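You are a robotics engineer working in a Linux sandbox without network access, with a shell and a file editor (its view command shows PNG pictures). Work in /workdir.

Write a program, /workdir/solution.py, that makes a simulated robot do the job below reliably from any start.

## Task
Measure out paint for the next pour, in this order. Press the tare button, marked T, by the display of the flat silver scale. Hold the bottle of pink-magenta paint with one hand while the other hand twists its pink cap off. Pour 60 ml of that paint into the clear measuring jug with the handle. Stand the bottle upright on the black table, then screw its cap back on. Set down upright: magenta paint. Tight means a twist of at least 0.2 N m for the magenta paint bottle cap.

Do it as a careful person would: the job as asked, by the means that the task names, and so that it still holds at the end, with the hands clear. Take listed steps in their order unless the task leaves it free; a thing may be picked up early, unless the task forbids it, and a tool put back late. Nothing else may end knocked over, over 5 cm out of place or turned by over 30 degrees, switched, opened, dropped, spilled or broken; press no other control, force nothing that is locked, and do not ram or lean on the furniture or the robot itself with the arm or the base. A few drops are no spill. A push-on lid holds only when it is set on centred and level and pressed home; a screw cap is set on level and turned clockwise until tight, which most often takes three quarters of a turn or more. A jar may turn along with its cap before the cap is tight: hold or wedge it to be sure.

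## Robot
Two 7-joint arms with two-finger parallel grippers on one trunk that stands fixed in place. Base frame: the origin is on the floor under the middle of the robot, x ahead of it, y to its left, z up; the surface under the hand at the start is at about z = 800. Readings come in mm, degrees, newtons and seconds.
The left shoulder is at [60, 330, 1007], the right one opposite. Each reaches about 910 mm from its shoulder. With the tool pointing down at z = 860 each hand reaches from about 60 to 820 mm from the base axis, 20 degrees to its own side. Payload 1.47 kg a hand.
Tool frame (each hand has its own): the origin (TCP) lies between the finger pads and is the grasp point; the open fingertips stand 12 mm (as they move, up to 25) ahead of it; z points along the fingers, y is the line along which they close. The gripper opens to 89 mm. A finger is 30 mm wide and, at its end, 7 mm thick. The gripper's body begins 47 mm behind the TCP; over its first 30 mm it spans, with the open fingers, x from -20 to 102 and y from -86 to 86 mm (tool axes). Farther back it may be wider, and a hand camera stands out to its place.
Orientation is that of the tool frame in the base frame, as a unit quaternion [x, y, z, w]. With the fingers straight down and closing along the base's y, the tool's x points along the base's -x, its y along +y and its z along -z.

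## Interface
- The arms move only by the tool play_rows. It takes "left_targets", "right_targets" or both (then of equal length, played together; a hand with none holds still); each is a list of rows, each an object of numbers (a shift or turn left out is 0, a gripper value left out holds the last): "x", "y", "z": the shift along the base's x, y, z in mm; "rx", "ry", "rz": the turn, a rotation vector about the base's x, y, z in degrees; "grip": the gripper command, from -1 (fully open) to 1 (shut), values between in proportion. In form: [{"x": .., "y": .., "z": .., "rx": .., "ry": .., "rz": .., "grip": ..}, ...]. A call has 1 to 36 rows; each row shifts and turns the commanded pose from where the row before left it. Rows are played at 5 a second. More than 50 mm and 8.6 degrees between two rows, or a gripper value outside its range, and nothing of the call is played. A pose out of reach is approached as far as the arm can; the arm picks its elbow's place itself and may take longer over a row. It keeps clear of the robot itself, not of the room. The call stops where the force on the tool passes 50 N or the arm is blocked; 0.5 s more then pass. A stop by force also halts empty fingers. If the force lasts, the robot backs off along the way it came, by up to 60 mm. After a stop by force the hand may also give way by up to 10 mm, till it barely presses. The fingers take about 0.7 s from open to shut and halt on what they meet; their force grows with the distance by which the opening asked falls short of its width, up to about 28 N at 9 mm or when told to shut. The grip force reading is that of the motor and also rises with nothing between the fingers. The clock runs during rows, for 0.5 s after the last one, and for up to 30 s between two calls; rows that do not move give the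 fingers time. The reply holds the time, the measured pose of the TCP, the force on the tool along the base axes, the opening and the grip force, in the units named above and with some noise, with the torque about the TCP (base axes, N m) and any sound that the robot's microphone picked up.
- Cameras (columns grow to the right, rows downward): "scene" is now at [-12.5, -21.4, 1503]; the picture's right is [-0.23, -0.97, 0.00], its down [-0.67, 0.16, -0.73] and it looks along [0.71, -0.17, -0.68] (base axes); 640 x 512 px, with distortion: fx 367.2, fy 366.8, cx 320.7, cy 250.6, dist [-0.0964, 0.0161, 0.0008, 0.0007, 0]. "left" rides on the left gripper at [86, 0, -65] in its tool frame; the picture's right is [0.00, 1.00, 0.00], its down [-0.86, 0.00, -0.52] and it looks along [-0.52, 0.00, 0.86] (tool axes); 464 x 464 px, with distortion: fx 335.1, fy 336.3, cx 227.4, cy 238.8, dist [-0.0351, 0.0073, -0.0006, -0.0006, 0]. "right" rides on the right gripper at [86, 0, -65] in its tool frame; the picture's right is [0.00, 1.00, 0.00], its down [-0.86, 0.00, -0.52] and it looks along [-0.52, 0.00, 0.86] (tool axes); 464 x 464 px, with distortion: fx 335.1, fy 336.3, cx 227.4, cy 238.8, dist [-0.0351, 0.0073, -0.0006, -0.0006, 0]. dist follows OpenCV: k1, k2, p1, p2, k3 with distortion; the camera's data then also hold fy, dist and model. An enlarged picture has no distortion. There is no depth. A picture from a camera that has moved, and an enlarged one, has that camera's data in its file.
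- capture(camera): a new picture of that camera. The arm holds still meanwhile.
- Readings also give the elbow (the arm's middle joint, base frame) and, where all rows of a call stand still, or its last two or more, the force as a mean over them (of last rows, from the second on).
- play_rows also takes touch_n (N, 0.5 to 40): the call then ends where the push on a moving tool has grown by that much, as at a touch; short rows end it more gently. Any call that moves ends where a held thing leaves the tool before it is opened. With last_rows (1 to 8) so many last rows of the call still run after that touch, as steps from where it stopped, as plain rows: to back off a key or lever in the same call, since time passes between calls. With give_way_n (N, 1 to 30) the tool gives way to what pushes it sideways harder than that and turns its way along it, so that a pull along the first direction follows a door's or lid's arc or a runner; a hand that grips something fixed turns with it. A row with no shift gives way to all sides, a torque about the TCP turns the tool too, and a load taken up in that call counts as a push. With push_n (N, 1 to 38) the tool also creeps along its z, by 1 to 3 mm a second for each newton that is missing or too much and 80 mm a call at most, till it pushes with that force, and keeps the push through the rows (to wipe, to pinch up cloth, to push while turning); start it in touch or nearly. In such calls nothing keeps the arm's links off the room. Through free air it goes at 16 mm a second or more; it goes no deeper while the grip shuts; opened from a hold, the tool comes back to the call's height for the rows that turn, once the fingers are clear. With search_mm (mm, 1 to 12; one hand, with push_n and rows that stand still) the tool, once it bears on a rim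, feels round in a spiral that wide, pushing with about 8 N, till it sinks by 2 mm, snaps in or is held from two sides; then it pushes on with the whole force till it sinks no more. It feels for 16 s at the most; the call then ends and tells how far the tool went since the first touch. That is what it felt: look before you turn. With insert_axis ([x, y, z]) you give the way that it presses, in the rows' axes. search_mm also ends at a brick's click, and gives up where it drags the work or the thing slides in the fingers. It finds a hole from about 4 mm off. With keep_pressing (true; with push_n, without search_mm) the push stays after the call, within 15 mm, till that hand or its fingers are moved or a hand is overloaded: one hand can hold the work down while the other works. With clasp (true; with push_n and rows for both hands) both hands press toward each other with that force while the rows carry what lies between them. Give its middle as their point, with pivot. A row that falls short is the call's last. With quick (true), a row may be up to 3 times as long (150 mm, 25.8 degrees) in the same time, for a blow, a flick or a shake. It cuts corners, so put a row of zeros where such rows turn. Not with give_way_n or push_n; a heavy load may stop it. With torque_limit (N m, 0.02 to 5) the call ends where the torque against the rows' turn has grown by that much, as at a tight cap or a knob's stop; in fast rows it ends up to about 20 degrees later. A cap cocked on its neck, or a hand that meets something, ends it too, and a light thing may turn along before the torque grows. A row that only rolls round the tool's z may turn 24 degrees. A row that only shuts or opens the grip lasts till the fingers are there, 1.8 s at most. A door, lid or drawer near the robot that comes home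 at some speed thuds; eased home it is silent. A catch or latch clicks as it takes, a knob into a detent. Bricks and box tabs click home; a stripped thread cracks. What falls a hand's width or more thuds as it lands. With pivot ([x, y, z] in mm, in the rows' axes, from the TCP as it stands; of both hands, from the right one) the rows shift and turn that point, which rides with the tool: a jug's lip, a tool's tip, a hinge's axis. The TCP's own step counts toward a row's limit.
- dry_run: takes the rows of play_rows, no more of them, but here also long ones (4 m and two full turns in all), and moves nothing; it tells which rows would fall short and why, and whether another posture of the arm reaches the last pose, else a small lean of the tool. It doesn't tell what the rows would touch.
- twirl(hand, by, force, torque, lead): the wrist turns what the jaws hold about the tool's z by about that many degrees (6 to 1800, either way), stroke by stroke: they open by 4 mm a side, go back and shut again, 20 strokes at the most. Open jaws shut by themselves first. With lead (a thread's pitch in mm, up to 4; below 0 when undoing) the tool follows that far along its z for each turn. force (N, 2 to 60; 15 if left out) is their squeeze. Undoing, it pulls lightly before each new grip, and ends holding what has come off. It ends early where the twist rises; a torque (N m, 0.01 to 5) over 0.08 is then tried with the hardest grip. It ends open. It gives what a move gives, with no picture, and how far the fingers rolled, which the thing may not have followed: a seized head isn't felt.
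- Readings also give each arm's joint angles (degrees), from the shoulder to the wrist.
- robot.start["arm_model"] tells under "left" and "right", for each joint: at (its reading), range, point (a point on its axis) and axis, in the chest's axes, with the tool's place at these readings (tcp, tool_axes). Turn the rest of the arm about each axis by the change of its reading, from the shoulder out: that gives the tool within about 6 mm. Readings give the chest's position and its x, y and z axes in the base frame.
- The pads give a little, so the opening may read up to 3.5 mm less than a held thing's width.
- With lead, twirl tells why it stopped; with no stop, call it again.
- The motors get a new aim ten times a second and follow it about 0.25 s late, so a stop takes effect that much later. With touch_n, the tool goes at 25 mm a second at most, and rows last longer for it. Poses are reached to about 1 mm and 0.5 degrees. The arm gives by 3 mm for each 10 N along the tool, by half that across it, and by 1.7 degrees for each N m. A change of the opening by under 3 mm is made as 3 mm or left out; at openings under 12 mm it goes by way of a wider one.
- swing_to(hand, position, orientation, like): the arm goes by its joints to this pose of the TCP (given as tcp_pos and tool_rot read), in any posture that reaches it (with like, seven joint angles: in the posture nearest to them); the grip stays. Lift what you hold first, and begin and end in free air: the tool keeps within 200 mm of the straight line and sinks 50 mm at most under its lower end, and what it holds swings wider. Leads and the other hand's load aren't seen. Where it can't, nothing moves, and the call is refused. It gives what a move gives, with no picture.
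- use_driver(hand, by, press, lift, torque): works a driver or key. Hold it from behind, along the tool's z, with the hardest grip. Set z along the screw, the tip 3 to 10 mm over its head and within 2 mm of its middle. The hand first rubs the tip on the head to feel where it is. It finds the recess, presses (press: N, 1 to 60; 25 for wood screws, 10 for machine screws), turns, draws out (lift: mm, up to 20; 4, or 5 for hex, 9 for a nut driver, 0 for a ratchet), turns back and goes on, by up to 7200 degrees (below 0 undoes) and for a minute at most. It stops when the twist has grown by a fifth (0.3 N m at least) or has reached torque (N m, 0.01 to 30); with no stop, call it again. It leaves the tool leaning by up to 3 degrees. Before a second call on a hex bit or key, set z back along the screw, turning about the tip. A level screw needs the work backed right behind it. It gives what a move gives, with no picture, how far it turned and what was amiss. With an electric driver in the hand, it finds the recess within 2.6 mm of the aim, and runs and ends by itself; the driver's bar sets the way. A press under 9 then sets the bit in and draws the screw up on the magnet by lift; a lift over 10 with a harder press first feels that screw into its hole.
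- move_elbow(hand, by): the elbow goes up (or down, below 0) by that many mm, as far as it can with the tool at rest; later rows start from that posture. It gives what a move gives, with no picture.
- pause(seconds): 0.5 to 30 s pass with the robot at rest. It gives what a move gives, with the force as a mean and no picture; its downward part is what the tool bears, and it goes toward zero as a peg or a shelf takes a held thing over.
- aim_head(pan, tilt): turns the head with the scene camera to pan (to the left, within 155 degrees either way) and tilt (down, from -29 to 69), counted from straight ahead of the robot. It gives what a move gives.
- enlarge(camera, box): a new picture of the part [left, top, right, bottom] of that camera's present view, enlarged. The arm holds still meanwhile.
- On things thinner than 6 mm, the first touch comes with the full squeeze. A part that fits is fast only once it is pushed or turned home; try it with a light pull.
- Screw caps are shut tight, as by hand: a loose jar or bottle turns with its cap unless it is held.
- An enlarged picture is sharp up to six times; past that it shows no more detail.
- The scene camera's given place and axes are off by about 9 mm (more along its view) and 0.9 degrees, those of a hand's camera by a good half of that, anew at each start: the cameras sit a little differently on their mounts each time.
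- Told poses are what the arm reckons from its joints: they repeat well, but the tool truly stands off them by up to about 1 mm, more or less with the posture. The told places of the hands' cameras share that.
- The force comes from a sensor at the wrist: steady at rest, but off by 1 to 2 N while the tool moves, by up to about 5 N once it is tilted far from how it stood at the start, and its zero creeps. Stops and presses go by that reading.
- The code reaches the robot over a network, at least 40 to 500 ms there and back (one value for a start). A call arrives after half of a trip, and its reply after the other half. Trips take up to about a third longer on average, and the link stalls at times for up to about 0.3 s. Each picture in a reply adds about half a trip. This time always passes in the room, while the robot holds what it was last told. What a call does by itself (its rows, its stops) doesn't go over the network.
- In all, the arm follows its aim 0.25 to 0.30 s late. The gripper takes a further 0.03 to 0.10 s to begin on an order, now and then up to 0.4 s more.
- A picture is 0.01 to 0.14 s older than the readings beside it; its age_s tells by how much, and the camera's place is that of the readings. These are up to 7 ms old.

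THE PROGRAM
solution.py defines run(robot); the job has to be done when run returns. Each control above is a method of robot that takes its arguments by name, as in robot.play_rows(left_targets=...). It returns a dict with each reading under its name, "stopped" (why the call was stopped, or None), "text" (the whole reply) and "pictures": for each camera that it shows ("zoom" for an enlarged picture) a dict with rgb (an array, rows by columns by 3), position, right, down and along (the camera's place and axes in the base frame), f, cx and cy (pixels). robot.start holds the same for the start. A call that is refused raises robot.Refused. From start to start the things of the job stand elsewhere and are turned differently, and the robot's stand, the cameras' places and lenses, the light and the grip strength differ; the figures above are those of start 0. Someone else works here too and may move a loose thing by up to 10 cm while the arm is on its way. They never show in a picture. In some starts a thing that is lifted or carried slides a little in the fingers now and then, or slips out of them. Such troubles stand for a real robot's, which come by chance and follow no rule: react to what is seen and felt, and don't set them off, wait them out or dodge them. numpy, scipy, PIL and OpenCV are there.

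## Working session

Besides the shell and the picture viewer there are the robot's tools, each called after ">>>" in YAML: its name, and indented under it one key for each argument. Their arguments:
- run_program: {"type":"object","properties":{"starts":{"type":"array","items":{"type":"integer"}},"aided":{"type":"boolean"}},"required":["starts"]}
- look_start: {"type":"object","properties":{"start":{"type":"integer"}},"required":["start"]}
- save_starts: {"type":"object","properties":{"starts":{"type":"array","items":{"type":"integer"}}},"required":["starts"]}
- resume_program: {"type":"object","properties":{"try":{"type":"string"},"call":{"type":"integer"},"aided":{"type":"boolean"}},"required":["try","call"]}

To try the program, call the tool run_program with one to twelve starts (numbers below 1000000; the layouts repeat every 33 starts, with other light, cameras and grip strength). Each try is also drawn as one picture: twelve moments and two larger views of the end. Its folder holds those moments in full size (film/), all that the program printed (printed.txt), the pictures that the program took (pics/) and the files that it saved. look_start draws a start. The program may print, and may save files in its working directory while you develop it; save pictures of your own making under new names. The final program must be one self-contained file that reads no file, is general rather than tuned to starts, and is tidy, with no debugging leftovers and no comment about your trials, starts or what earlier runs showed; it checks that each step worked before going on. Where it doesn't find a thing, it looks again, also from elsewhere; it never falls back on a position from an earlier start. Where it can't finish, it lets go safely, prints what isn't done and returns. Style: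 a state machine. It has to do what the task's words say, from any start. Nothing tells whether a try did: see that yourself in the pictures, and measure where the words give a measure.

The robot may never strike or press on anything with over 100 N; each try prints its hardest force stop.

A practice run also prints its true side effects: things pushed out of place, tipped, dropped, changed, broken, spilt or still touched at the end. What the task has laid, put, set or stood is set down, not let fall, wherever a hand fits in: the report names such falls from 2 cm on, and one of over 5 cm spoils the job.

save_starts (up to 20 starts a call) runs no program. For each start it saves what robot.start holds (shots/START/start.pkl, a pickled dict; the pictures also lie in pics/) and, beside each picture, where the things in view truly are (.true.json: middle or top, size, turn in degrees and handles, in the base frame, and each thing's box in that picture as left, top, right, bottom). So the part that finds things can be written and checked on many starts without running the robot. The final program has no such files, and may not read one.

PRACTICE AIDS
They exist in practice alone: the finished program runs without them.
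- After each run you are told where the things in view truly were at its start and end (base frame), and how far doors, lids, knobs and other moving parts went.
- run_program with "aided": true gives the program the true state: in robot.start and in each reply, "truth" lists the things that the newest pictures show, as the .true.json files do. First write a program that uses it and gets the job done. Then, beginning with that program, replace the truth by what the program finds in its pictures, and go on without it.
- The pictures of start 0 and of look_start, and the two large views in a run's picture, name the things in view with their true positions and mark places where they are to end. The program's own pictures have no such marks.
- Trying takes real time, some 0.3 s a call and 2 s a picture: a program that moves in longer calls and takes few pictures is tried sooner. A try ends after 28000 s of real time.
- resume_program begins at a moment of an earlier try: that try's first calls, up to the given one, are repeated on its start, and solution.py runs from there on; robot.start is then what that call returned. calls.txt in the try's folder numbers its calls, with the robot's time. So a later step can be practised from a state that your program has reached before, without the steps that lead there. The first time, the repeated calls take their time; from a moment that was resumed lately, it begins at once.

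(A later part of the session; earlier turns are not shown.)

View /workdir/dev/m.jpg

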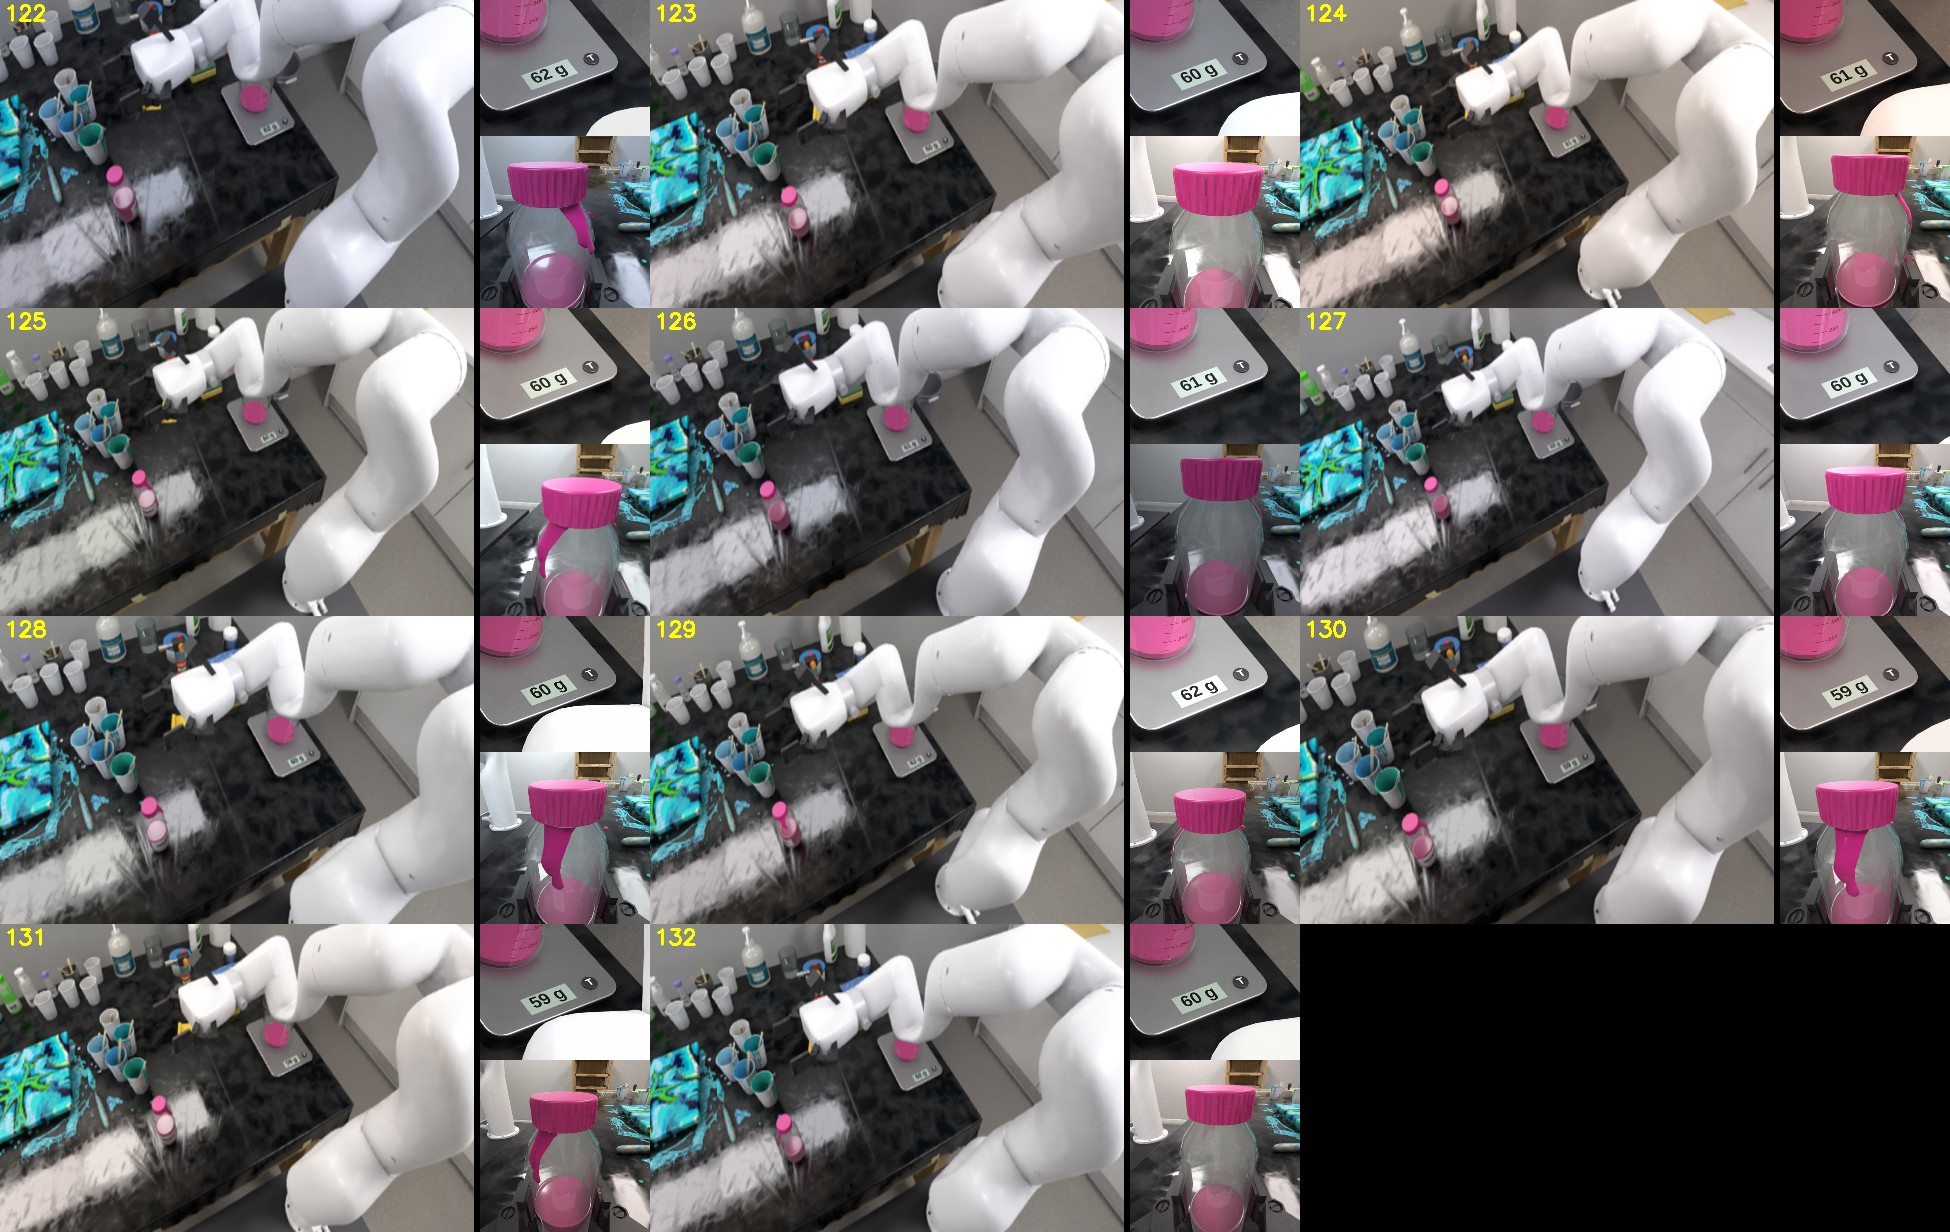

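```bash
cd /workdir; cp solution.py dev/final_v2.py; sed -n 1,380p solution.py
```

```text
"""Tare the scale, uncap the magenta paint, pour 60 ml into the jug, stand the bottle and recap it.

The right hand presses the button, holds the bottle and pours; the left hand works the cap.
The amount is read off the scale's display. Lengths are in mm and angles in degrees.
"""
from collections import Counter

import cv2
import numpy as np
from scipy.optimize import least_squares
from scipy.spatial.transform import Rotation

# The job. A millilitre of the paint weighs a gram.
TARGET_G = 60
TIGHT_NM = 0.4

# Sizes of the things; heights count from the floor.
TABLE_Z = 800.0
PLATE_Z = TABLE_Z + 18
BUTTON_Z = PLATE_Z + 3
BUTTON_R = 9.0
DISPLAY_FROM_BUTTON = 55.0
JUG_FOOT_R, JUG_RIM_R, JUG_RIM_Z = 47.5, 58.5, PLATE_Z + 145
JUG_FLARE = 4.3                 # the slope of its wall
JUG_REACH = 100.0               # the jug may stand this far from the middle of the plate
BOTTLE_D, BOTTLE_H = 52.0, 135.0
FOOT_R, NECK_R = 25.0, 15.0
CAP_R, CAP_H = 19.0, 15.0
CAP_TOP_Z = TABLE_Z + 138
THREAD_PITCH = 3.0

# How the hands work.
FREE_Z = TABLE_Z + 320                  # a hand at this height clears all that stands near
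BENCH_FROM_BUTTON = (-26, 510, 0)       # a free part of the table that both hands reach
CAP_FROM_BENCH = (-30, 200, 0)          # where the cap waits meanwhile
TOP_GRIP = 11.0                         # the TCP's height over the top of a thing taken from above
BODY_GRIP_Z = TABLE_Z + 58
OPEN = 89.0
CAP_OPENING = 58.0                      # keeps the left fingers clear of the right hand's camera
SIDE_YAW, POUR_YAW = 100.0, 95.0
CAP_YAWS = (SIDE_YAW - 90, SIDE_YAW - 45, SIDE_YAW)
CAP_EDGE_PX_PER_MM = 8.0                # in the picture of the hand that holds the bottle
SIDE_POSTURE = [19, 0, 0, 140, 95, 85, -140]
GIVING_POSTURE = [6, -25, -11, 150, 90, 82, -35]
ACROSS_POSTURE = [45, 21, 12, 65, -4, 95, -125]
PARKED = {"left": ((330, 300, 1200), 30, [30, -34, -13, 107, -8, 106, -133]),
          "right": ((300, -520, 1130), -20, [60, -65, -39, 119, -39, 115, -135])}
HEAD_AIMS = ((-25, 50), (5, 52), (-50, 48), (30, 52))

# Pouring.
LIP = np.array([BOTTLE_H - 58, NECK_R, 2])      # in the right tool's frame
POUR_Z = JUG_RIM_Z + 77         # keeps the lower finger's knuckle above the rim
MOST_TILT = 115.0
FLOW_SURPLUS_G = 5.0            # the display reads this much high while paint runs
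STOP_LAG_S = 1.2                # paint keeps coming this long after the picture that ends the pour

# The characters of the display, side by side.
GLYPH_NAMES = "0123456789g"
GLYPH_ART = """
..+###+.. ..+###... ..+####.. ..+####.. ....+##+. .#######. ..+###+.. ######### ..#####.. ..+###+.. ..###+.##
.#######. .+####... .#######. .#######. ....###+. .#######. .+######. ######### .#######. .#######. .########
.##+.+##. ######... +##+.+##+ +##+.+##+ ...+###+. +##...... .###.+##+ ......### +##...##+ +##+.+##. +##...###
+##...##+ #+.###... ###...### +#+...##+ ...####+. +##...... +##...... ......##. ###...##+ ###...##+ ###...+##
###...### ...###... ......### ......##+ ..+#+##+. +##...... ###...... .....##+. +##...##+ ##+...### ##+...+##
##+...+## ...###... .....+##+ .....+##. ..##.##+. +######+. ##++###.. ....+##.. .##++###. ###...### ##+...+##
##+...+## ...###... .....###. ...####.. .+#..##+. +#######. ########. ....##+.. ..#####.. ###...### ###...+##
##+...+## ...###... ...+###.. ...####+. .##..##+. +#+...### ###+..### ...+##... .###+###. .######## ###...###
##+...+## ...###... ..+###... ......##+ ##...##+. ......### ###...+## ...###... ###...### ..###++## .########
###...### ...###... ..###.... ......+## ######### ......+## ###...+## ...##+... ##+...### ......### .+###++##
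+##...##+ ...###... .###..... ##+...+## ######### ##+...### +##...+## ..+##.... ##+...### .++...##+ ......+##
.##+.+##. ...###... ###+..... ###+.+### .....##+. ###..+##+ .##+.+##+ ..###.... ###...### +##+.###. +##...###
.######+. ######### ######### .#######. .....##+. .#######. .+######. ..###.... .#######. .######+. .#######.
..+###+.. ######### ######### ..#####.. .....##+. ..####+.. ..+###+.. ..##+.... ..####+.. ..####+.. ..#####..
"""
GLYPHS = np.array([[[".+#".index(c) / 2 for c in cell] for cell in line.split()]
                   for line in GLYPH_ART.split("\n") if line]).transpose(1, 0, 2)


# ---------------------------------------------------------------- geometry

def heading(yaw):
    """The level unit vector that points yaw degrees to the left of straight ahead."""
    return np.array([np.cos(np.radians(yaw)), np.sin(np.radians(yaw)), 0.0])


def bearing(vector):
    """The yaw of a vector."""
    return float(np.degrees(np.arctan2(vector[1], vector[0])))


def turn(axis, degrees):
    return Rotation.from_euler(axis, degrees, degrees=True).as_matrix()


def from_above(yaw=0.0, lean=0.0):
    """Tool axes with the fingers down; at yaw 0 the hand's camera is on the robot's side."""
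    return turn("z", yaw) @ turn("y", -lean) @ np.diag([-1.0, 1.0, -1.0])


def from_side(yaw, tilt=0.0):
    """Tool axes with the fingers level and the camera on top, rolled by tilt to pour."""
    up, along = np.array([0.0, 0.0, 1.0]), heading(yaw)
    return np.column_stack([up, np.cross(along, up), along]) @ turn("z", tilt)


def at_height(point, z):
    return np.array([point[0], point[1], z], float)


def level_distance(a, b):
    return float(np.hypot(a[0] - b[0], a[1] - b[1]))


# ---------------------------------------------------------------- vision

class View:
    """A picture together with the camera that took it."""

    def __init__(self, picture):
        self.rgb = np.asarray(picture["rgb"])[..., :3].astype(np.float32)
        self.origin = np.array(picture["position"], float)
        self.axes = np.array([picture["right"], picture["down"], picture["along"]], float)
        self.focal = np.array([picture["f"], picture.get("fy", picture["f"])], float)
        self.middle = np.array([picture["cx"], picture["cy"]], float)
        self.dist = picture.get("dist")
        self.size = np.array(self.rgb.shape[1::-1], float)

    def pixel(self, points):
        local = (np.asarray(points, float) - self.origin) @ self.axes.T
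        depth = np.maximum(local[..., 2], 1e-3)
        x, y = np.clip(local[..., 0] / depth, -2, 2), np.clip(local[..., 1] / depth, -2, 2)
        if self.dist is not None:
            k1, k2, p1, p2, k3 = self.dist
            r2 = x * x + y * y
            gain = 1 + r2 * (k1 + r2 * (k2 + r2 * k3))
            x, y = (x * gain + 2 * p1 * x * y + p2 * (r2 + 2 * x * x),
                    y * gain + p1 * (r2 + 2 * y * y) + 2 * p2 * x * y)
        return np.stack([x, y], -1) * self.focal + self.middle

    def sample(self, image, points, border=cv2.BORDER_CONSTANT):
        """The values of a picture-sized image at a two-way grid of points in the room."""
        uv = self.pixel(points).astype(np.float32)
        return cv2.remap(image, uv[..., 0], uv[..., 1], cv2.INTER_LINEAR, borderMode=border)

    def box_round(self, point, reach):
        """The box to enlarge so that it shows reach mm to every side of the point."""
        depth = (np.asarray(point) - self.origin) @ self.axes[2]
        half = np.minimum(reach * self.focal[0] / depth * self.size / self.size[1], self.size / 2)
        centre = np.clip(self.pixel(point), half, self.size - half)
        return [float(v) for v in np.r_[centre - half, centre + half]]


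class Plan:
    """A picture redrawn as seen from straight above a level plane; up in it is along yaw."""

    def __init__(self, view, centre, width, depth, scale, yaw=0.0):
        self.centre, self.scale = np.array(centre, float), scale
        self.steps = -np.array([heading(yaw + 90), heading(yaw)]) / scale
        columns, rows = int(width * scale), int(depth * scale)
        self.middle = np.array([columns - 1, rows - 1]) / 2
        grid = np.stack(np.meshgrid(np.arange(columns), np.arange(rows)), -1)
        self.rgb = view.sample(view.rgb, self.point(grid))
        self.grey = self.rgb.mean(2)

    def point(self, pixel):
        return self.centre + (np.asarray(pixel, float) - self.middle) @ self.steps


def peaks(score, count, apart):
    """The highest places of a score image as (score, column, row), best first."""
    score, found = score.astype(np.float32), []
    for _ in range(count):
        _, best, _, place = cv2.minMaxLoc(score)
        found.append((best, *place))
        cv2.circle(score, place, int(apart), -1e9, -1)
    return found


def likeness(plan, pattern, anchor, mask=None):
    """For each pixel of the plan, how well the pattern fits with its anchor (column, row) there."""
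    score = cv2.matchTemplate(plan.grey, pattern.astype(np.float32), cv2.TM_CCOEFF_NORMED, mask=mask)
    margins = [(anchor[1], pattern.shape[0] - 1 - anchor[1]), (anchor[0], pattern.shape[1] - 1 - anchor[0])]
    return np.pad(np.where(abs(score) <= 1, score, 0), margins)


def scale_candidates(view):
    """Places (button, yaw) that look like the scale on the dark table, best first."""
    sketch = np.full((250, 190), 0.1, np.float32)
    sketch[10:230, 20:180] = 0.6
    sketch[194:218, 70:130] = 0.9
    sketch[199:213, 80:120] = 0.55
    cv2.circle(sketch, (155, 206), int(BUTTON_R), 0.25, -1)
    sketch = cv2.GaussianBlur(cv2.resize(sketch, None, fx=0.5, fy=0.5, interpolation=cv2.INTER_AREA), (0, 0), 1)
    found = []
    for yaw in range(-30, 31, 5):
        plan = Plan(view, (500, -200, PLATE_Z), 1300, 900, 0.5, yaw)
        whole = cv2.dilate(likeness(plan, sketch, (77, 103)), np.ones((7, 7), np.uint8))
        front = likeness(plan, sketch[93:112, 24:86], (53, 10))
        found += [(score, plan.point((u, v)), yaw) for score, u, v in peaks(whole + front, 3, 40)]
    distinct = []
    for score, button, yaw in sorted(found, key=lambda item: -item[0]):
        if all(level_distance(button, other) > 40 for other, _ in distinct):
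            distinct.append((button, yaw))
    return distinct[:3]


def find_button(view, guess, reach):
    """The middle of the dark round button on the bright plate, or None."""
    px, half = 3, 14
    plan = Plan(view, at_height(guess, BUTTON_Z - 0.5), 2 * (reach + half), 2 * (reach + half), px)
    radius = np.hypot(*np.mgrid[-half * px:half * px + 1, -half * px:half * px + 1]) / px
    without_letter = ((radius > 6) & (radius < half)).astype(np.float32)
    score = likeness(plan, radius > BUTTON_R + 0.5, (half * px, half * px), without_letter)
    best, u, v = peaks(score, 1, 1)[0]
    return at_height(plan.point((u, v)), BUTTON_Z) if best > 0.5 else None


def display_box(view, button, yaw):
    """The box to enlarge so that it shows the button and the display."""
    return view.box_round(button + 35 * heading(yaw + 90), 75)


def read_display(view, button, yaw):
    """The grams on the display to the left of the button, or None unless all of it is legible."""
    px = 5
    centre = at_height(button, PLATE_Z) + DISPLAY_FROM_BUTTON * heading(yaw + 90)
    plan = Plan(view, centre, 72, 34, px, yaw)
    grey = cv2.GaussianBlur(plan.grey, (0, 0), 1)
    dark, light = np.percentile(grey[8 * px:26 * px, 12 * px:60 * px], [3, 80])
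    if light - dark < 25:
        return None
    ink = (grey < dark + 0.42 * (light - dark)).astype(np.uint8)
    _, labels, stats, _ = cv2.connectedComponentsWithStats(ink, connectivity=4)
    text, edges = "", []
    for label in 1 + np.argsort(stats[1:, 0]):
        left, top, width, height, area = stats[label]
        inside = left > 0 and top > 0 and left + width < ink.shape[1] and top + height < ink.shape[0]
        if not inside or area < 6 * px * px:
            continue
        edges += [left, left + width]
        if height < 5 * px and not text:
            text = "-"
            continue
        if not 11 * px < height < 20 * px:
            return None
        shape = (labels[top:top + height, left:left + width] == label).astype(np.float32)
        for part in np.array_split(shape, max(1, round(width / height / 0.74)), axis=1):
            cell = cv2.resize(part, (9, 14), interpolation=cv2.INTER_AREA)
            fits = [np.corrcoef(cell.ravel(), glyph.ravel())[0, 1] for glyph in GLYPHS]
            if not max(fits) > 0.7:
                return None
            text += GLYPH_NAMES[int(np.argmax(fits))]
    if not (text.endswith("g") and text[:-1].lstrip("-").isdigit()):
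        return None
    centred = abs((min(edges) + max(edges)) / 2 - plan.middle[0]) < 4.8 * px
    return int(text[:-1]) if centred else None


def find_jug(view, guess, reach):
    """The middle of the clear jug's rim, or None. The outlines of its rim, foot and sides all have to show."""
    grey = cv2.GaussianBlur(view.rgb.mean(2), (0, 0), 1.0)
    slopes = np.dstack([cv2.Sobel(grey, cv2.CV_32F, *order) / 8 for order in ((1, 0), (0, 1))])
    guess, top = at_height(guess, PLATE_Z + 1), np.array([0, 0, JUG_RIM_Z - PLATE_Z - 1])
    towards = bearing(view.origin - guess)
    outline = [np.array([JUG_RIM_R * heading(a) + top for a in np.linspace(0, 360, 91)]),
               np.array([JUG_FOOT_R * heading(a) for a in np.linspace(0, 360, 46)])]
    for side in (heading(towards - 85), heading(towards + 85)):
        outline.append(np.linspace(JUG_FOOT_R * side, JUG_RIM_R * side + top, 21))
    points = np.vstack([line[:-1] for line in outline])
    part_ends = np.cumsum([len(line) - 1 for line in outline[:2]])
    along = np.vstack([np.diff(view.pixel(guess + line), axis=0) for line in outline])
    along /= np.linalg.norm(along, axis=1, keepdims=True)
    steps = np.arange(-reach, reach + 1, 2.0)
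    feet = guess + np.stack(np.meshgrid(steps, steps, [0.0]), -1).reshape(-1, 1, 3)
    score = np.zeros(len(feet))
    for size in (0.94, 0.96, 0.98, 1.0, 1.02, 1.04, 1.06):
        du, dv = np.moveaxis(view.sample(slopes, feet + size * points), -1, 0)
        across = abs(du * along[:, 1] - dv * along[:, 0])
        lengthwise = abs(du * along[:, 0] + dv * along[:, 1])
        parts = np.split(np.clip(across - 2 * lengthwise, 0, 2), part_ends, axis=1)
        score = np.maximum(score, np.cbrt(np.prod([part.mean(1) for part in parts], axis=0)))
    best = int(np.argmax(score))
    elsewhere = np.linalg.norm(feet[:, 0] - feet[best], axis=1) > 20
    return at_height(feet[best, 0], JUG_RIM_Z) if score[best] > 1.13 * score[elsewhere].max() else None


def pinkness(rgb):
    """About 0.6 on the cap, 0.3 on the paint and 0 on all that is not magenta."""
    red, green, blue = rgb[..., 0], rgb[..., 1], rgb[..., 2]
    chroma = np.minimum.reduce([red - green, 2.5 * (blue - green), 3 * (red - blue) + 130])
    return np.clip(chroma / np.maximum(red, 110), 0, 1)


def find_cap(view, centre, reach):
    """The middle of the cap's top at the height of centre, or None.

    What is under the top shows on the camera's side of it, so only the far rim is fitted.
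    """
    plan = Plan(view, centre, 2 * (reach + CAP_R), 2 * (reach + CAP_R), 1)
    pink = pinkness(view.rgb)
    covered = cv2.blur((pinkness(plan.rgb) > 0.15).astype(np.float32), (25, 25))
    count, labels = cv2.connectedComponents((covered > 0.7).astype(np.uint8))
    radii = np.arange(0.5 * CAP_R, 1.5 * CAP_R, 0.2)
    best, best_fit = None, 0.65
    for label in range(1, count):
        inner = plan.point(np.argwhere(labels == label)[:, ::-1])
        away = bearing(inner.mean(0) - view.origin)
        depth = inner @ heading(away)
        middle = inner[depth > depth.max() - 8].mean(0) - (CAP_R - 12) * heading(away)
        spokes = np.array([heading(away + a) for a in np.linspace(-85, 85, 35)])
        for _ in range(3):
            profile = view.sample(pink, middle + spokes[:, None] * radii[:, None])
            fall = -np.gradient(cv2.GaussianBlur(profile, (15, 1), 3), axis=1)
            rim = (middle + spokes * radii[fall.argmax(1), None])[:, :2]
            circle = least_squares(lambda c: np.linalg.norm(rim - c[:2], axis=1) - c[2],
                                   [*middle[:2], CAP_R], loss="cauchy", f_scale=0.5,
                                   bounds=([-np.inf, -np.inf, 0.9 * CAP_R], [np.inf, np.inf, 1.1 * CAP_R]))
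            middle = at_height(circle.x, centre[2])
        grain = np.linalg.norm(middle - view.origin) / view.focal[0]
        fit = np.mean(abs(circle.fun) < 0.7 + 0.6 * grain)
        if fit > best_fit:
            best, best_fit = middle, fit
    return best


def cap_is_at(view, place, within):
    top = find_cap(view, place, 60)
    return top is not None and level_distance(top, place) < within


def cap_is_upside_down(view, place):
    """Whether the cap near this place shows its shaded inside within a bright rim."""
    top = find_cap(view, place, 60)
    if top is None:
        return False
    spokes = np.array([heading(a) for a in range(0, 360, 10)])
    rim, inside = (view.sample(view.rgb[..., 0], top + spokes[:, None] * np.linspace(*radii, 9)[:, None])
                   for radii in ((CAP_R - 4, CAP_R), (CAP_R - 9, CAP_R - 5)))
    return bool(np.median(inside.min(1) / (rim.max(1) + 1)) < 0.87)


def best_rim(view, image, middles, spokes, radius, most):
    """Of the circles round these middles, the one across which the image falls best, and by how much."""
    inside, outside = (view.sample(image, middles[:, None] + r * spokes, cv2.BORDER_REPLICATE)
                       for r in (radius - 1, radius + 1))
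    score = np.clip(inside - outside, -most, most).mean(1)
    return middles[np.argmax(score)], score.max()


def find_foot(view, guess, reach):
    """The middle of the standing bottle's foot, from its near rim against the dark table, or None."""
    brightness = np.log(cv2.GaussianBlur(view.rgb.mean(2), (0, 0), 1.0) + 10)
    foot = at_height(guess, TABLE_Z + 1)
    for span, step in ((reach, 1.5), (5, 0.25)):
        spokes = np.array([heading(bearing(view.origin - foot) + a) for a in np.linspace(-65, 65, 41)])
        shifts = np.mgrid[-span:span:step, -span:span:step, :1].reshape(3, -1).T
        foot, contrast = best_rim(view, brightness, foot + shifts, spokes, FOOT_R, 1.5)
    column = view.sample(pinkness(view.rgb), foot + np.mgrid[:1, :1, :90].T[:, 0])
    return foot if contrast > 0.4 and np.sum(column > 0.15) > 10 else None


def find_paint(view, tcp, axes):
    """For the hand that holds the bottle upright: the middle of the paint's surface in the tool's frame."""
    pink = cv2.GaussianBlur(pinkness(view.rgb), (0, 0), 1.5)
    spokes = np.array([(0, np.sin(a), np.cos(a)) for a in np.radians(np.linspace(-100, 100, 41))])
    middles = np.mgrid[-60:45:1.5, -9:9:1.0, -14:18:1.5].reshape(3, -1).T
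    middle, _ = best_rim(view, pink, tcp + middles @ axes.T, spokes @ axes.T, BOTTLE_D / 2, 0.1)
    return (middle - tcp) @ axes


def cap_lower_edge(view):
    """For the hand that holds the bottle: the picture row where the cap ends, or the last row.

    The cap is the topmost pink thing that is wider than a run of paint on the bottle.
    """
    pink = (pinkness(cv2.GaussianBlur(view.rgb, (0, 0), 1.0)) > 0.35).astype(np.float32)
    wide = cv2.blur(pink, (int(0.47 * view.focal[0]), 1)).max(1) > 0.9
    ends = np.flatnonzero(~wide & (np.cumsum(wide) > 15))
    return int(ends[0]) if len(ends) else len(wide)
```

```bash
cd /workdir; sed -n 380,900p solution.py
```

```text
# ---------------------------------------------------------------- the robot

class Setback(Exception):
    """A step did not work; the job goes on from the given state, or ends if there is none."""

    def __init__(self, reason, state=None):
        super().__init__(reason)
        self.state = state


class Link:
    """Passes calls to the robot and keeps its latest readings."""

    def __init__(self, robot):
        self.robot = robot
        self.readings = dict(robot.start)

    def call(self, name, **arguments):
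        reply = getattr(self.robot, name)(**arguments)
        self.readings.update(reply)
        return reply

    def look(self, camera):
        return View(self.call("capture", camera=camera)["pictures"][camera])

    def enlarge(self, camera, box):
        return View(self.call("enlarge", camera=camera, box=box)["pictures"]["zoom"])


class Hand:
    """One arm with its gripper and camera."""

    def __init__(self, link, name):
        self.link, self.name = link, name

    def reading(self, what):
        return self.link.readings[f"{self.name}_{what}"]

    @property
    def position(self):
        return np.array(self.reading("tcp_pos"), float)

    @property
    def axes(self):
        return Rotation.from_quat(self.reading("tool_rot")).as_matrix()

    def look(self):
        return self.link.look(self.name)

    def holds_something(self):
        return self.reading("grasp_force") > 5 and self.reading("gripper_width") > 10

    def holds(self, width):
        return self.holds_something() and -4.5 < self.reading("gripper_width") - width < 4

    def play(self, rows, **options):
        """Plays the rows; gives the reason if they were stopped, else None."""
        for first in range(0, len(rows), 36):
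            reply = self.link.call("play_rows", **{f"{self.name}_targets": rows[first:first + 36]}, **options)
            if reply["stopped"]:
                return reply["stopped"]
        return None

    def move(self, position, axes=None, step=40.0, turn_step=8.0, **options):
        """Goes straight to the pose, by at most step mm and turn_step degrees a row."""
        shift, spin = np.asarray(position, float) - self.position, np.zeros(3)
        if axes is not None:
            spin = Rotation.from_matrix(axes @ self.axes.T).as_rotvec(degrees=True)
        count = int(np.ceil(max(np.linalg.norm(shift) / step, np.linalg.norm(spin) / turn_step, 1)))
        row = dict(zip(("x", "y", "z", "rx", "ry", "rz"), (np.r_[shift, spin] / count).tolist()))
        return self.play([row] * count, **options)

    def move_exactly(self, position, axes=None):
        for _ in range(4):
            self.move(position, axes, step=20)
            if np.linalg.norm(self.position - position) < 0.5:
                break

    def go_to_height(self, z, step=30.0):
        return self.move(at_height(self.position, z), step=step)

    def feel_towards(self, position, force):
        """Goes slowly towards the position; tells whether something stopped it on the way."""
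        return self.move(position, step=3, touch_n=force) is not None

    def point_down(self):
        """Turns the fingers straight down by the shortest way."""
        swivel, _ = Rotation.align_vectors([(0, 0, -1)], [self.axes[:, 2]])
        if np.degrees(swivel.magnitude()) > 3:
            self.move(self.position, swivel.as_matrix() @ self.axes)

    def face(self, yaw):
        """With the fingers down, rolls to this yaw the way round that leaves the wrist most play."""
        now = bearing(-self.axes[:, 0])
        wrist, sense = self.reading("joint angles")[6], 1 if self.name == "left" else -1
        roll = min(((yaw - now) % 360, (yaw - now) % 360 - 360), key=lambda r: abs(wrist + sense * r))
        if abs(roll) > 0.5:
            count = int(np.ceil(abs(roll) / 15))
            self.play([dict(zip(("rx", "ry", "rz"), (-self.axes[:, 2] * roll / count).tolist()))] * count)

    def open(self, width=OPEN):
        self.play([{"grip": 1 - 2 * width / OPEN}])

    def shut(self):
        self.play([{"grip": 1.0}])

    def swing(self, position, axes, posture):
        """Goes through free air to the pose, in the posture nearest to the given joint angles."""
        try:
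            self.link.call("swing_to", hand=self.name, position=[float(v) for v in position],
                           orientation=Rotation.from_matrix(axes).as_quat().tolist(), like=posture)
        except self.link.robot.Refused:
            self.move(position, axes)
        if np.linalg.norm(self.position - position) > 20:
            raise Setback(f"the {self.name} arm can't reach its place")

    def twirl(self, by, torque):
        """Turns the cap along its thread; gives the reason for stopping and the degrees rolled."""
        reply = self.link.call("twirl", hand=self.name, by=by, lead=float(np.copysign(THREAD_PITCH, by)),
                               force=40, torque=torque)
        return reply["stopped"] or "", abs(float(reply.get("fingers rolled", 0)))

    def locate(self, find, guess, yaws, height=72.0):
        """The place of a thing, from pictures taken above it at several yaws, or None.

        The camera's mounting error turns with the hand and the thing does not, which tells them apart.
        """
        guess = np.array(guess, float)
        for _ in range(4):
            self.move(guess + (0, 0, height))
            terms, seen = [], []
            for yaw in yaws:
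                self.face(yaw)
                point = find(self.look(), guess, 110)
                if point is None:
                    continue
                if level_distance(point, guess) > 30:
                    guess, seen = point, None
                    break
                terms.append(np.hstack([np.eye(2), self.axes[:2, :2]]))
                seen.append(point[:2])
            if seen is None:
                continue
            if len(seen) < 2:
                return None
            terms, seen = np.vstack(terms), np.hstack(seen)
            solution = np.linalg.lstsq(terms, seen, rcond=None)[0]
            if abs(terms @ solution - seen).max() < 1.5 and np.hypot(*solution[2:]) < 28:
                return at_height(solution, guess[2])
        return None


# ---------------------------------------------------------------- the job

class Job:
    """The state machine. Each state does one step, checks it and gives the next state's name."""

    STEPS = ("press the tare button", "twist the cap off", "pour the paint",
             "stand the bottle on the table", "screw the cap back on")
    MOST_VISITS = 6

    def __init__(self, robot):
        self.link = Link(robot)
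        self.left, self.right = Hand(self.link, "left"), Hand(self.link, "right")
        self.done = set()
        self.visits = Counter()
        self.head = None                # pan and tilt at which the scale was found
        self.scene = None               # the scene camera's view at that aim
        self.seen_button = None         # the button's place as that camera has it
        self.button = None              # its true place
        self.scale_yaw = 0.0
        self.jug = None                 # the middle of the jug's rim
        self.bottle = None              # where the cap on the bottle was last seen
        self.bench = None               # where the bottle stands while both hands work on it
        self.neck_offset = None         # from there to the bottle's axis as the left arm has it
        self.foot_offset = None         # from there to its foot as the right hand's camera has it
        self.slide = 0.0                # how far the bottle has slid down in the fingers
        self.cap = None                 # where the loose cap was last seen
        self.cap_edge = None            # the tight cap's lower edge in the right hand's picture
        self.pour_begun = False
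        self.pour_ended = False

    @property
    def neck(self):
        return self.bench + self.neck_offset

    def run(self):
        state = "prepare"
        while state != "finished":
            self.visits[state] += 1
            try:
                if self.visits[state] > self.MOST_VISITS:
                    raise Setback("it was tried too often")
                state = getattr(self, state)()
            except (Setback, self.link.robot.Refused) as trouble:
                print(f"{state.replace('_', ' ')}: {trouble}")
                state = getattr(trouble, "state", None)
                if state is None:
                    self.let_go()
                    break
        missing = [step for step in self.STEPS if step not in self.done]
        print("Not done: " + "; ".join(missing) if missing else "The job is done.")

    # ------------------------------------------------------------ shared moves and looks

    def park(self, hand):
        position, yaw, posture = PARKED[hand.name]
        if hand.position[2] < FREE_Z - 5:
            hand.go_to_height(FREE_Z)
        hand.swing(position, from_above(yaw), posture)

    def survey(self, find):
        """Turns the head from aim to aim until find makes something of its picture."""
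        for aim in HEAD_AIMS:
            self.link.call("aim_head", pan=aim[0], tilt=aim[1])
            found = find(self.link.look("scene"))
            if found is not None:
                return found, aim
        return None, None

    def watch_scale(self):
        self.link.call("aim_head", pan=self.head[0], tilt=self.head[1])

    def weigh(self):
        """The grams on the display as the scene camera sees them, or None."""
        box = display_box(self.scene, self.seen_button, self.scale_yaw)
        return read_display(self.link.enlarge("scene", box), self.seen_button, self.scale_yaw)

    def weigh_at_rest(self):
        readings = []
        for _ in range(10):
            self.link.call("pause", seconds=1.5)
            readings.append(self.weigh())
            if readings[-3:] == readings[-1:] * 3:
                break
        return readings[-1]

    def plate(self, button):
        """The middle of the scale's plate, given the place of its button."""
        return button + 86 * heading(self.scale_yaw) + 55 * heading(self.scale_yaw + 90)

    def look_for_jug(self):
        plate = self.plate(self.seen_button)
        close = self.link.enlarge("scene", self.scene.box_round(plate + (0, 0, 70), 190))
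        rim = find_jug(close, plate, JUG_REACH)
        return None if rim is None else rim + self.button - self.seen_button

    def jug_overlap(self):
        """How far the jug would have to go back to stand clear of the display."""
        return JUG_FOOT_R + 16 - (self.jug - self.button) @ heading(self.scale_yaw)

    def side_pose(self, back=0.0):
        """The right hand's pose round the bottle at the bench, or so far behind it."""
        return at_height(self.bench, BODY_GRIP_Z) - (2 + back) * heading(SIDE_YAW), from_side(SIDE_YAW)

    def come_behind_bottle(self):
        """Brings the right hand, turned level, to a place behind and above the bottle."""
        behind, axes = self.side_pose(back=60)
        self.right.go_to_height(FREE_Z)
        self.right.swing(at_height(behind, FREE_Z), axes, SIDE_POSTURE)
        self.right.move(at_height(behind, CAP_TOP_Z + 55), axes)

    def close_on_bottle(self):
        """From behind the bottle, takes it round its body; tells whether the hand holds it."""
        position, axes = self.side_pose()
        if self.right.feel_towards(position, 3):
            return False
        self.right.move_exactly(position, axes)
        self.right.shut()
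        return self.right.holds(BOTTLE_D)

    def take_cap(self, hand, top, opening, last_look=True):
        """From above, takes the cap whose top is at the given place; tells whether the hand holds it."""
        start, grip = hand.position, top - TOP_GRIP * hand.axes[:, 2]
        hand.open(opening)
        hand.move(at_height(grip, start[2]))
        if (not hand.feel_towards(grip + (0, 0, 34), 3) and (not last_look or cap_is_at(hand.look(), top, 20))
                and not hand.feel_towards(grip, 3)):
            hand.move_exactly(grip)
            hand.shut()
            if hand.holds(2 * CAP_R):
                return True
            hand.open(opening)
        hand.go_to_height(start[2])
        return False

    def put_cap_down(self, hand):
        """Sets the cap on the table to the left of the bottle."""
        self.cap = at_height(self.bench + CAP_FROM_BENCH, TABLE_Z + CAP_H)
        for goal in (at_height(self.cap, hand.position[2]), self.cap + (0, 0, TOP_GRIP + 25)):
            if hand.holds(2 * CAP_R):
                hand.move(goal, step=25)
        for _ in range(3):
            if hand.holds(2 * CAP_R) and hand.position[2] > self.cap[2] + TOP_GRIP + 8:
                hand.feel_towards(self.cap, 3)
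        if not hand.holds(2 * CAP_R):
            print("put cap down: the cap slipped from the fingers")
        elif hand.position[2] > self.cap[2] + TOP_GRIP + 15:
            raise Setback("the cap doesn't get down to the table")
        hand.open(CAP_OPENING)
        hand.go_to_height(FREE_Z)

    def leave_cap(self):
        """Takes the left fingers off the cap and out of the right hand's view of it."""
        self.left.open(CAP_OPENING)
        self.left.go_to_height(CAP_TOP_Z + 72)

    def cap_sits(self, highest):
        """Whether the right hand sees the cap on the neck, at most so much higher than when it was tight."""
        rise = (self.cap_edge - cap_lower_edge(self.right.look())) / CAP_EDGE_PX_PER_MM
        return -2 < rise < highest

    def step_back(self):
        """Leaves the bottle standing and takes the right hand out of the scene camera's view."""
        self.release_bottle()
        self.park(self.right)

    def let_go(self):
        """Sets down whatever is held and takes the hands away."""
        for release in (self.release_cap, self.release_bottle):
            try:
                release()
            except (Setback, self.link.robot.Refused) as trouble:
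                print(f"letting go: {trouble}")

    def release_cap(self):
        for hand in (self.right, self.left):
            if hand.holds(2 * CAP_R) and hand.position[2] > CAP_TOP_Z + 30:
                hand.point_down()
                self.put_cap_down(hand)
                self.park(hand)
        self.left.open(CAP_OPENING)
        self.left.go_to_height(max(FREE_Z, self.left.position[2]))

    def release_bottle(self):
        hand = self.right
        if abs(hand.axes[2, 2]) < 0.5 and hand.position[2] < FREE_Z - 5:
            self.stand_bottle()
        hand.open()
        hand.go_to_height(max(FREE_Z, hand.position[2]))

    # ------------------------------------------------------------ states: the scale

    def prepare(self):
        self.park(self.left)
        self.park(self.right)
        return "find_scale"

    def find_scale(self):
        def legible_scale(view):
            for guess, yaw in scale_candidates(view):
                close = self.link.enlarge("scene", display_box(view, guess, yaw))
                button = find_button(close, guess, 20)
                if button is not None and read_display(close, button, yaw) is not None:
                    return view, button, yaw
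            return None

        found, self.head = self.survey(legible_scale)
        if found is None:
            raise Setback("the scale isn't in sight", "prepare")
        self.scene, self.seen_button, self.scale_yaw = found
        self.button = self.seen_button
        return "tare"

    def tare(self):
        """Leans the hand away from the jug and presses with the edge of its shut fingertips."""
        hand, tries = self.right, self.visits["tare"]
        hand.move(at_height(self.seen_button, FREE_Z))
        button = hand.locate(lambda view, guess, _: find_button(view, guess, 60), self.seen_button,
                             (-90, -45, 0), height=JUG_RIM_Z + 60 - BUTTON_Z)
        if button is None:
            self.park(hand)
            raise Setback("the hand's camera doesn't find the button", "find_jug")
        self.button = button

        axes = from_above(self.scale_yaw + 4, lean=min(5 + 7 * tries, 26))
        on_button = self.button - axes @ (11, 0, 25)
        near, clear = on_button - 15 * axes[:, 2], on_button - 200 * axes[:, 2]
        hand.shut()
        hand.move(clear, axes)
        if not hand.feel_towards(near, 4):
            hand.move(near, axes)
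            hand.move(on_button - (0, 0, 8), step=1.5, touch_n=min(9 * tries, 40))
            hand.move(near)
        hand.move(clear)
        hand.open()
        self.park(hand)
        return "find_jug"

    def find_jug(self):
        self.jug = self.look_for_jug()
        if self.jug is None:
            self.right.move(at_height(self.button, FREE_Z))
            self.jug = find_jug(self.right.look(), self.plate(self.button), JUG_REACH)
            self.park(self.right)
        if self.jug is None:
            raise Setback("the jug isn't seen on the scale", "find_jug")
        if self.jug_overlap() > 0:
            return "shift_jug"
        return "regrip_bottle" if self.pour_begun else "check_tare"

    def shift_jug(self):
        """Takes the jug by the near side of its rim and slides it back off the display."""
        hand, back = self.right, heading(self.scale_yaw)
        wall = self.jug - JUG_RIM_R * back
        hand.move(at_height(wall, FREE_Z))
        hand.face(self.scale_yaw - 90)
        hand.move(wall + (0, 0, 35), turn("z", self.scale_yaw) @ turn("y", -JUG_FLARE) @ from_above(-90))
        if not hand.feel_towards(wall - (0, 0, 8), 3):
            hand.shut()
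            if hand.reading("gripper_width") > 2:
                hand.move(hand.position + (self.jug_overlap() + 10) * back + (0, 0, 2), step=5)
            hand.open()
        self.park(hand)
        return "find_jug"

    def check_tare(self):
        grams = self.weigh_at_rest()
        if grams is None:
            view = self.right.look()
            button = find_button(view, self.button, 30)
            if button is not None:
                close = self.link.enlarge("right", display_box(view, button, self.scale_yaw))
                grams = read_display(close, button, self.scale_yaw)
        if grams != 0:
            raise Setback(f"the display reads {grams}", "find_scale")
        self.done.add("press the tare button")
        return "regrip_bottle" if "twist the cap off" in self.done else "find_bottle"

    # ------------------------------------------------------------ states: opening the bottle

    def find_bottle(self):
        self.bench = at_height(self.button + BENCH_FROM_BUTTON, CAP_TOP_Z)
        self.bottle, _ = self.survey(lambda view: find_cap(view, (450, -50, CAP_TOP_Z), 400))
        if self.bottle is None:
            self.park(self.left)
            self.park(self.right)
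            raise Setback("the bottle isn't in sight", "find_bottle")
        return "fetch_bottle"

    def fetch_bottle(self):
        """Carries the bottle by its cap, low over the table, to the bench."""
        hand = self.right
        hand.move(at_height(self.bottle, FREE_Z))
        top = hand.locate(find_cap, self.bottle, (SIDE_YAW - 180, SIDE_YAW - 135, SIDE_YAW - 90))
        if top is None:
            self.park(hand)
            raise Setback("the bottle isn't where it was seen", "find_bottle")
        self.bottle = top
        if not self.take_cap(hand, top, OPEN):
            raise Setback("the cap wasn't between the fingers", "fetch_bottle")

        z, route = CAP_TOP_Z + TOP_GRIP + 16, [self.bench]
        if level_distance(top, self.bench) > 40:
            lane = np.clip(top[1], self.button[1] + 190, self.bench[1] - 70)
            route = [(top[0], lane), (self.bench[0], lane), self.bench]
        hand.go_to_height(z, step=6)
        for point in route:
            if hand.holds(2 * CAP_R):
                hand.move(at_height(point, z), step=20)
        if hand.holds(2 * CAP_R):
            hand.move_exactly(at_height(self.bench, z))
            hand.feel_towards(at_height(self.bench, z - 30), 3)
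        arrived = hand.holds(2 * CAP_R)
        hand.open()
        hand.go_to_height(CAP_TOP_Z + 72)
        self.bottle = at_height(hand.position, CAP_TOP_Z)
        if not arrived:
            raise Setback("the bottle slipped from the fingers", "fetch_bottle")
        return "hold_bottle"

    def hold_bottle(self):
        hand = self.right
        behind, axes = self.side_pose(back=60)
        self.come_behind_bottle()
        if cap_is_at(hand.look(), self.bench, 22) and not hand.feel_towards(behind, 5):
            hand.move_exactly(behind, axes)
            foot = find_foot(hand.look(), self.bench, 30)
            if foot is not None and self.close_on_bottle():
                self.foot_offset = foot - self.bench
                self.cap_edge = cap_lower_edge(hand.look())
                return "uncap"
        self.step_back()
        raise Setback("the bottle isn't at its place", "find_bottle")

    def uncap(self):
        hand = self.left
        hand.move(at_height(self.bench, FREE_Z))
        top = hand.locate(find_cap, self.bench, CAP_YAWS)
        if top is None or level_distance(top, self.bench) > 8:
            self.park(hand)
            self.step_back()
            raise Setback("the bottle isn't in the middle of the grip", "find_bottle")
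        self.neck_offset = top - self.bench
        if not self.take_cap(hand, self.neck, CAP_OPENING):
            raise Setback("the cap wasn't between the fingers", "uncap")
        return "unscrew"

    def unscrew(self):
        hand = self.left
        why, _ = hand.twirl(-720, 1.5)
        if "come off" not in why or hand.feel_towards(hand.position + (0, 0, 25), 6) and hand.holds(2 * CAP_R):
            hand.open(CAP_OPENING)
            hand.move_exactly(self.neck + (0, 0, TOP_GRIP))
            raise Setback("the cap is still on", "unscrew")
        return "lay_cap_down"

    def lay_cap_down(self):
        self.put_cap_down(self.left)
        if not self.right.holds(BOTTLE_D):
            return "regrip_bottle"
        if self.cap_sits(16):
            raise Setback("the cap is still on the neck", "uncap")
        self.done.add("twist the cap off")
        return "pick_cap_up" if self.pour_ended else "carry_to_jug"

    # ------------------------------------------------------------ states: pouring

    def tip(self, tilt):
        """Rolls the bottle to this tilt. From 45 degrees on its lip is over the middle of the jug."""
```

```bash
cd /workdir; sed -n 1030,1160p solution.py
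```

```text
        self.done.add("stand the bottle on the table")
        return "pick_cap_up"

    # ------------------------------------------------------------ states: closing the bottle

    def pick_cap_up(self):
        hand = self.left
        hand.point_down()
        hand.move(at_height(self.cap, max(hand.position[2], CAP_TOP_Z + 72)))
        top = hand.locate(find_cap, self.cap, CAP_YAWS, height=CAP_TOP_Z + 30 - self.cap[2])
        if top is None:
            raise Setback("the cap isn't where it was seen last", "look_for_cap")
        self.cap = top
        upside_down = cap_is_upside_down(hand.look(), top)
        cramped = level_distance(top, self.bench) < 100
        if level_distance(top, self.bench) < 160:
            yaw = bearing(self.bench - top)             # turns the hand's camera away from the bottle
            hand.face(yaw)
            hand.move(hand.position, from_above(yaw, lean=25 * cramped))
        if not self.take_cap(hand, top + (0, 0, 4 if cramped else 1), CAP_OPENING, last_look=not cramped):
            raise Setback("the cap wasn't between the fingers", "look_for_cap")
        hand.go_to_height(CAP_TOP_Z + TOP_GRIP + CAP_H + 20, step=25)
        if not hand.holds(2 * CAP_R):
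            hand.open(CAP_OPENING)
            raise Setback("the cap slipped from the fingers", "pick_cap_up")
        if upside_down and not cramped:
            return "turn_cap_over"
        return "set_cap_on" if self.right.holds(BOTTLE_D) and not cramped else "lay_cap_down"

    def turn_cap_over(self):
        """The right hand takes the cap by its other end and sets it down the right way up."""
        giver, taker = self.left, self.right
        middle = at_height(self.bench + (30, 100, 0), FREE_Z)
        reach = (TOP_GRIP + 1 + CAP_H / 2) * heading(SIDE_YAW)
        self.release_bottle()
        giver.go_to_height(FREE_Z)
        giver.swing(middle + reach, from_side(SIDE_YAW - 180, -90), GIVING_POSTURE)
        giver.move_exactly(middle + reach)
        taker.swing(middle - 4 * reach, from_side(SIDE_YAW), SIDE_POSTURE)
        if giver.holds(2 * CAP_R) and not taker.feel_towards(middle - reach, 4):
            taker.move_exactly(middle - reach)
            taker.shut()
        if taker.holds(2 * CAP_R):
            giver.open(CAP_OPENING)
        else:
            taker.open()
        giver.move(middle + 5 * reach, step=15)
        if taker.holds(2 * CAP_R):
            self.park(giver)
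            giver.move(giver.position + (0, 220, 0))
            taker.swing(middle, from_above(), ACROSS_POSTURE)
            self.put_cap_down(taker)
            taker.open()
        self.park(taker)
        if giver.holds(2 * CAP_R):
            giver.point_down()
            raise Setback("the right hand didn't get hold of the cap", "lay_cap_down")
        return "regrip_bottle"

    def look_for_cap(self):
        """Takes both hands out of the way, as the cap may lie under one of them."""
        self.park(self.left)
        self.step_back()
        top, _ = self.survey(lambda view: find_cap(view, self.cap, 400))
        if top is None:
            raise Setback("the cap isn't in sight", "look_for_cap")
        self.cap = top
        return "pick_cap_up"

    def set_cap_on(self):
        """Lowers the cap onto the rim and feels round until it sinks over the neck."""
        hand = self.left
        above = self.neck + (0, 0, TOP_GRIP + CAP_H + 20)
        hand.face(SIDE_YAW)
        hand.move(above, from_above(SIDE_YAW), step=25)
        if not hand.holds(2 * CAP_R):
            hand.open(CAP_OPENING)
            raise Setback("the cap slipped from the fingers", "pick_cap_up")
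        hand.move_exactly(above)
        hand.move(self.neck + (0, 0, TOP_GRIP), step=1.5, touch_n=4)
        hand.play([{}] * 3, push_n=8, search_mm=4 + self.visits["set_cap_on"])
        if not self.cap_sits(6.5):
            hand.move(above, step=10)
            raise Setback("the cap didn't sink over the neck", "lay_cap_down")
        return "screw_cap_on"

    def screw_cap_on(self):
        why, _ = self.left.twirl(720, TIGHT_NM)
        if "torque" in why:
            return "check_cap"
        self.leave_cap()
        if not self.cap_sits(16):
            raise Setback("the cap isn't on the neck", "look_for_cap")
        self.left.move_exactly(self.neck + (0, 0, TOP_GRIP))
        raise Setback("the cap isn't tight yet", "screw_cap_on")

    def check_cap(self):
        """Gripped afresh, the cap must not turn any further, and it has to sit as low as at first."""
        hand = self.left
        hand.open(CAP_OPENING)
        hand.move_exactly(self.neck + (0, 0, TOP_GRIP))
        why, rolled = hand.twirl(180, TIGHT_NM)
        if "torque" not in why or rolled > 60:
            raise Setback("the cap still turns", "screw_cap_on")
        self.leave_cap()
        if self.cap_sits(2):
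            self.done.add("screw the cap back on")
        elif self.visits["check_cap"] < 3:
            raise Setback("the cap is tight but not fully down", "uncap")
        return "withdraw"

    def withdraw(self):
        hand = self.right
        self.park(self.left)
        self.stand_bottle()
        hand.go_to_height(CAP_TOP_Z + 55)
        if not cap_is_at(hand.look(), self.bench, 22):
            self.done.discard("stand the bottle on the table")
        hand.go_to_height(FREE_Z)
        return "finished"


def run(robot):
    Job(robot).run()
```

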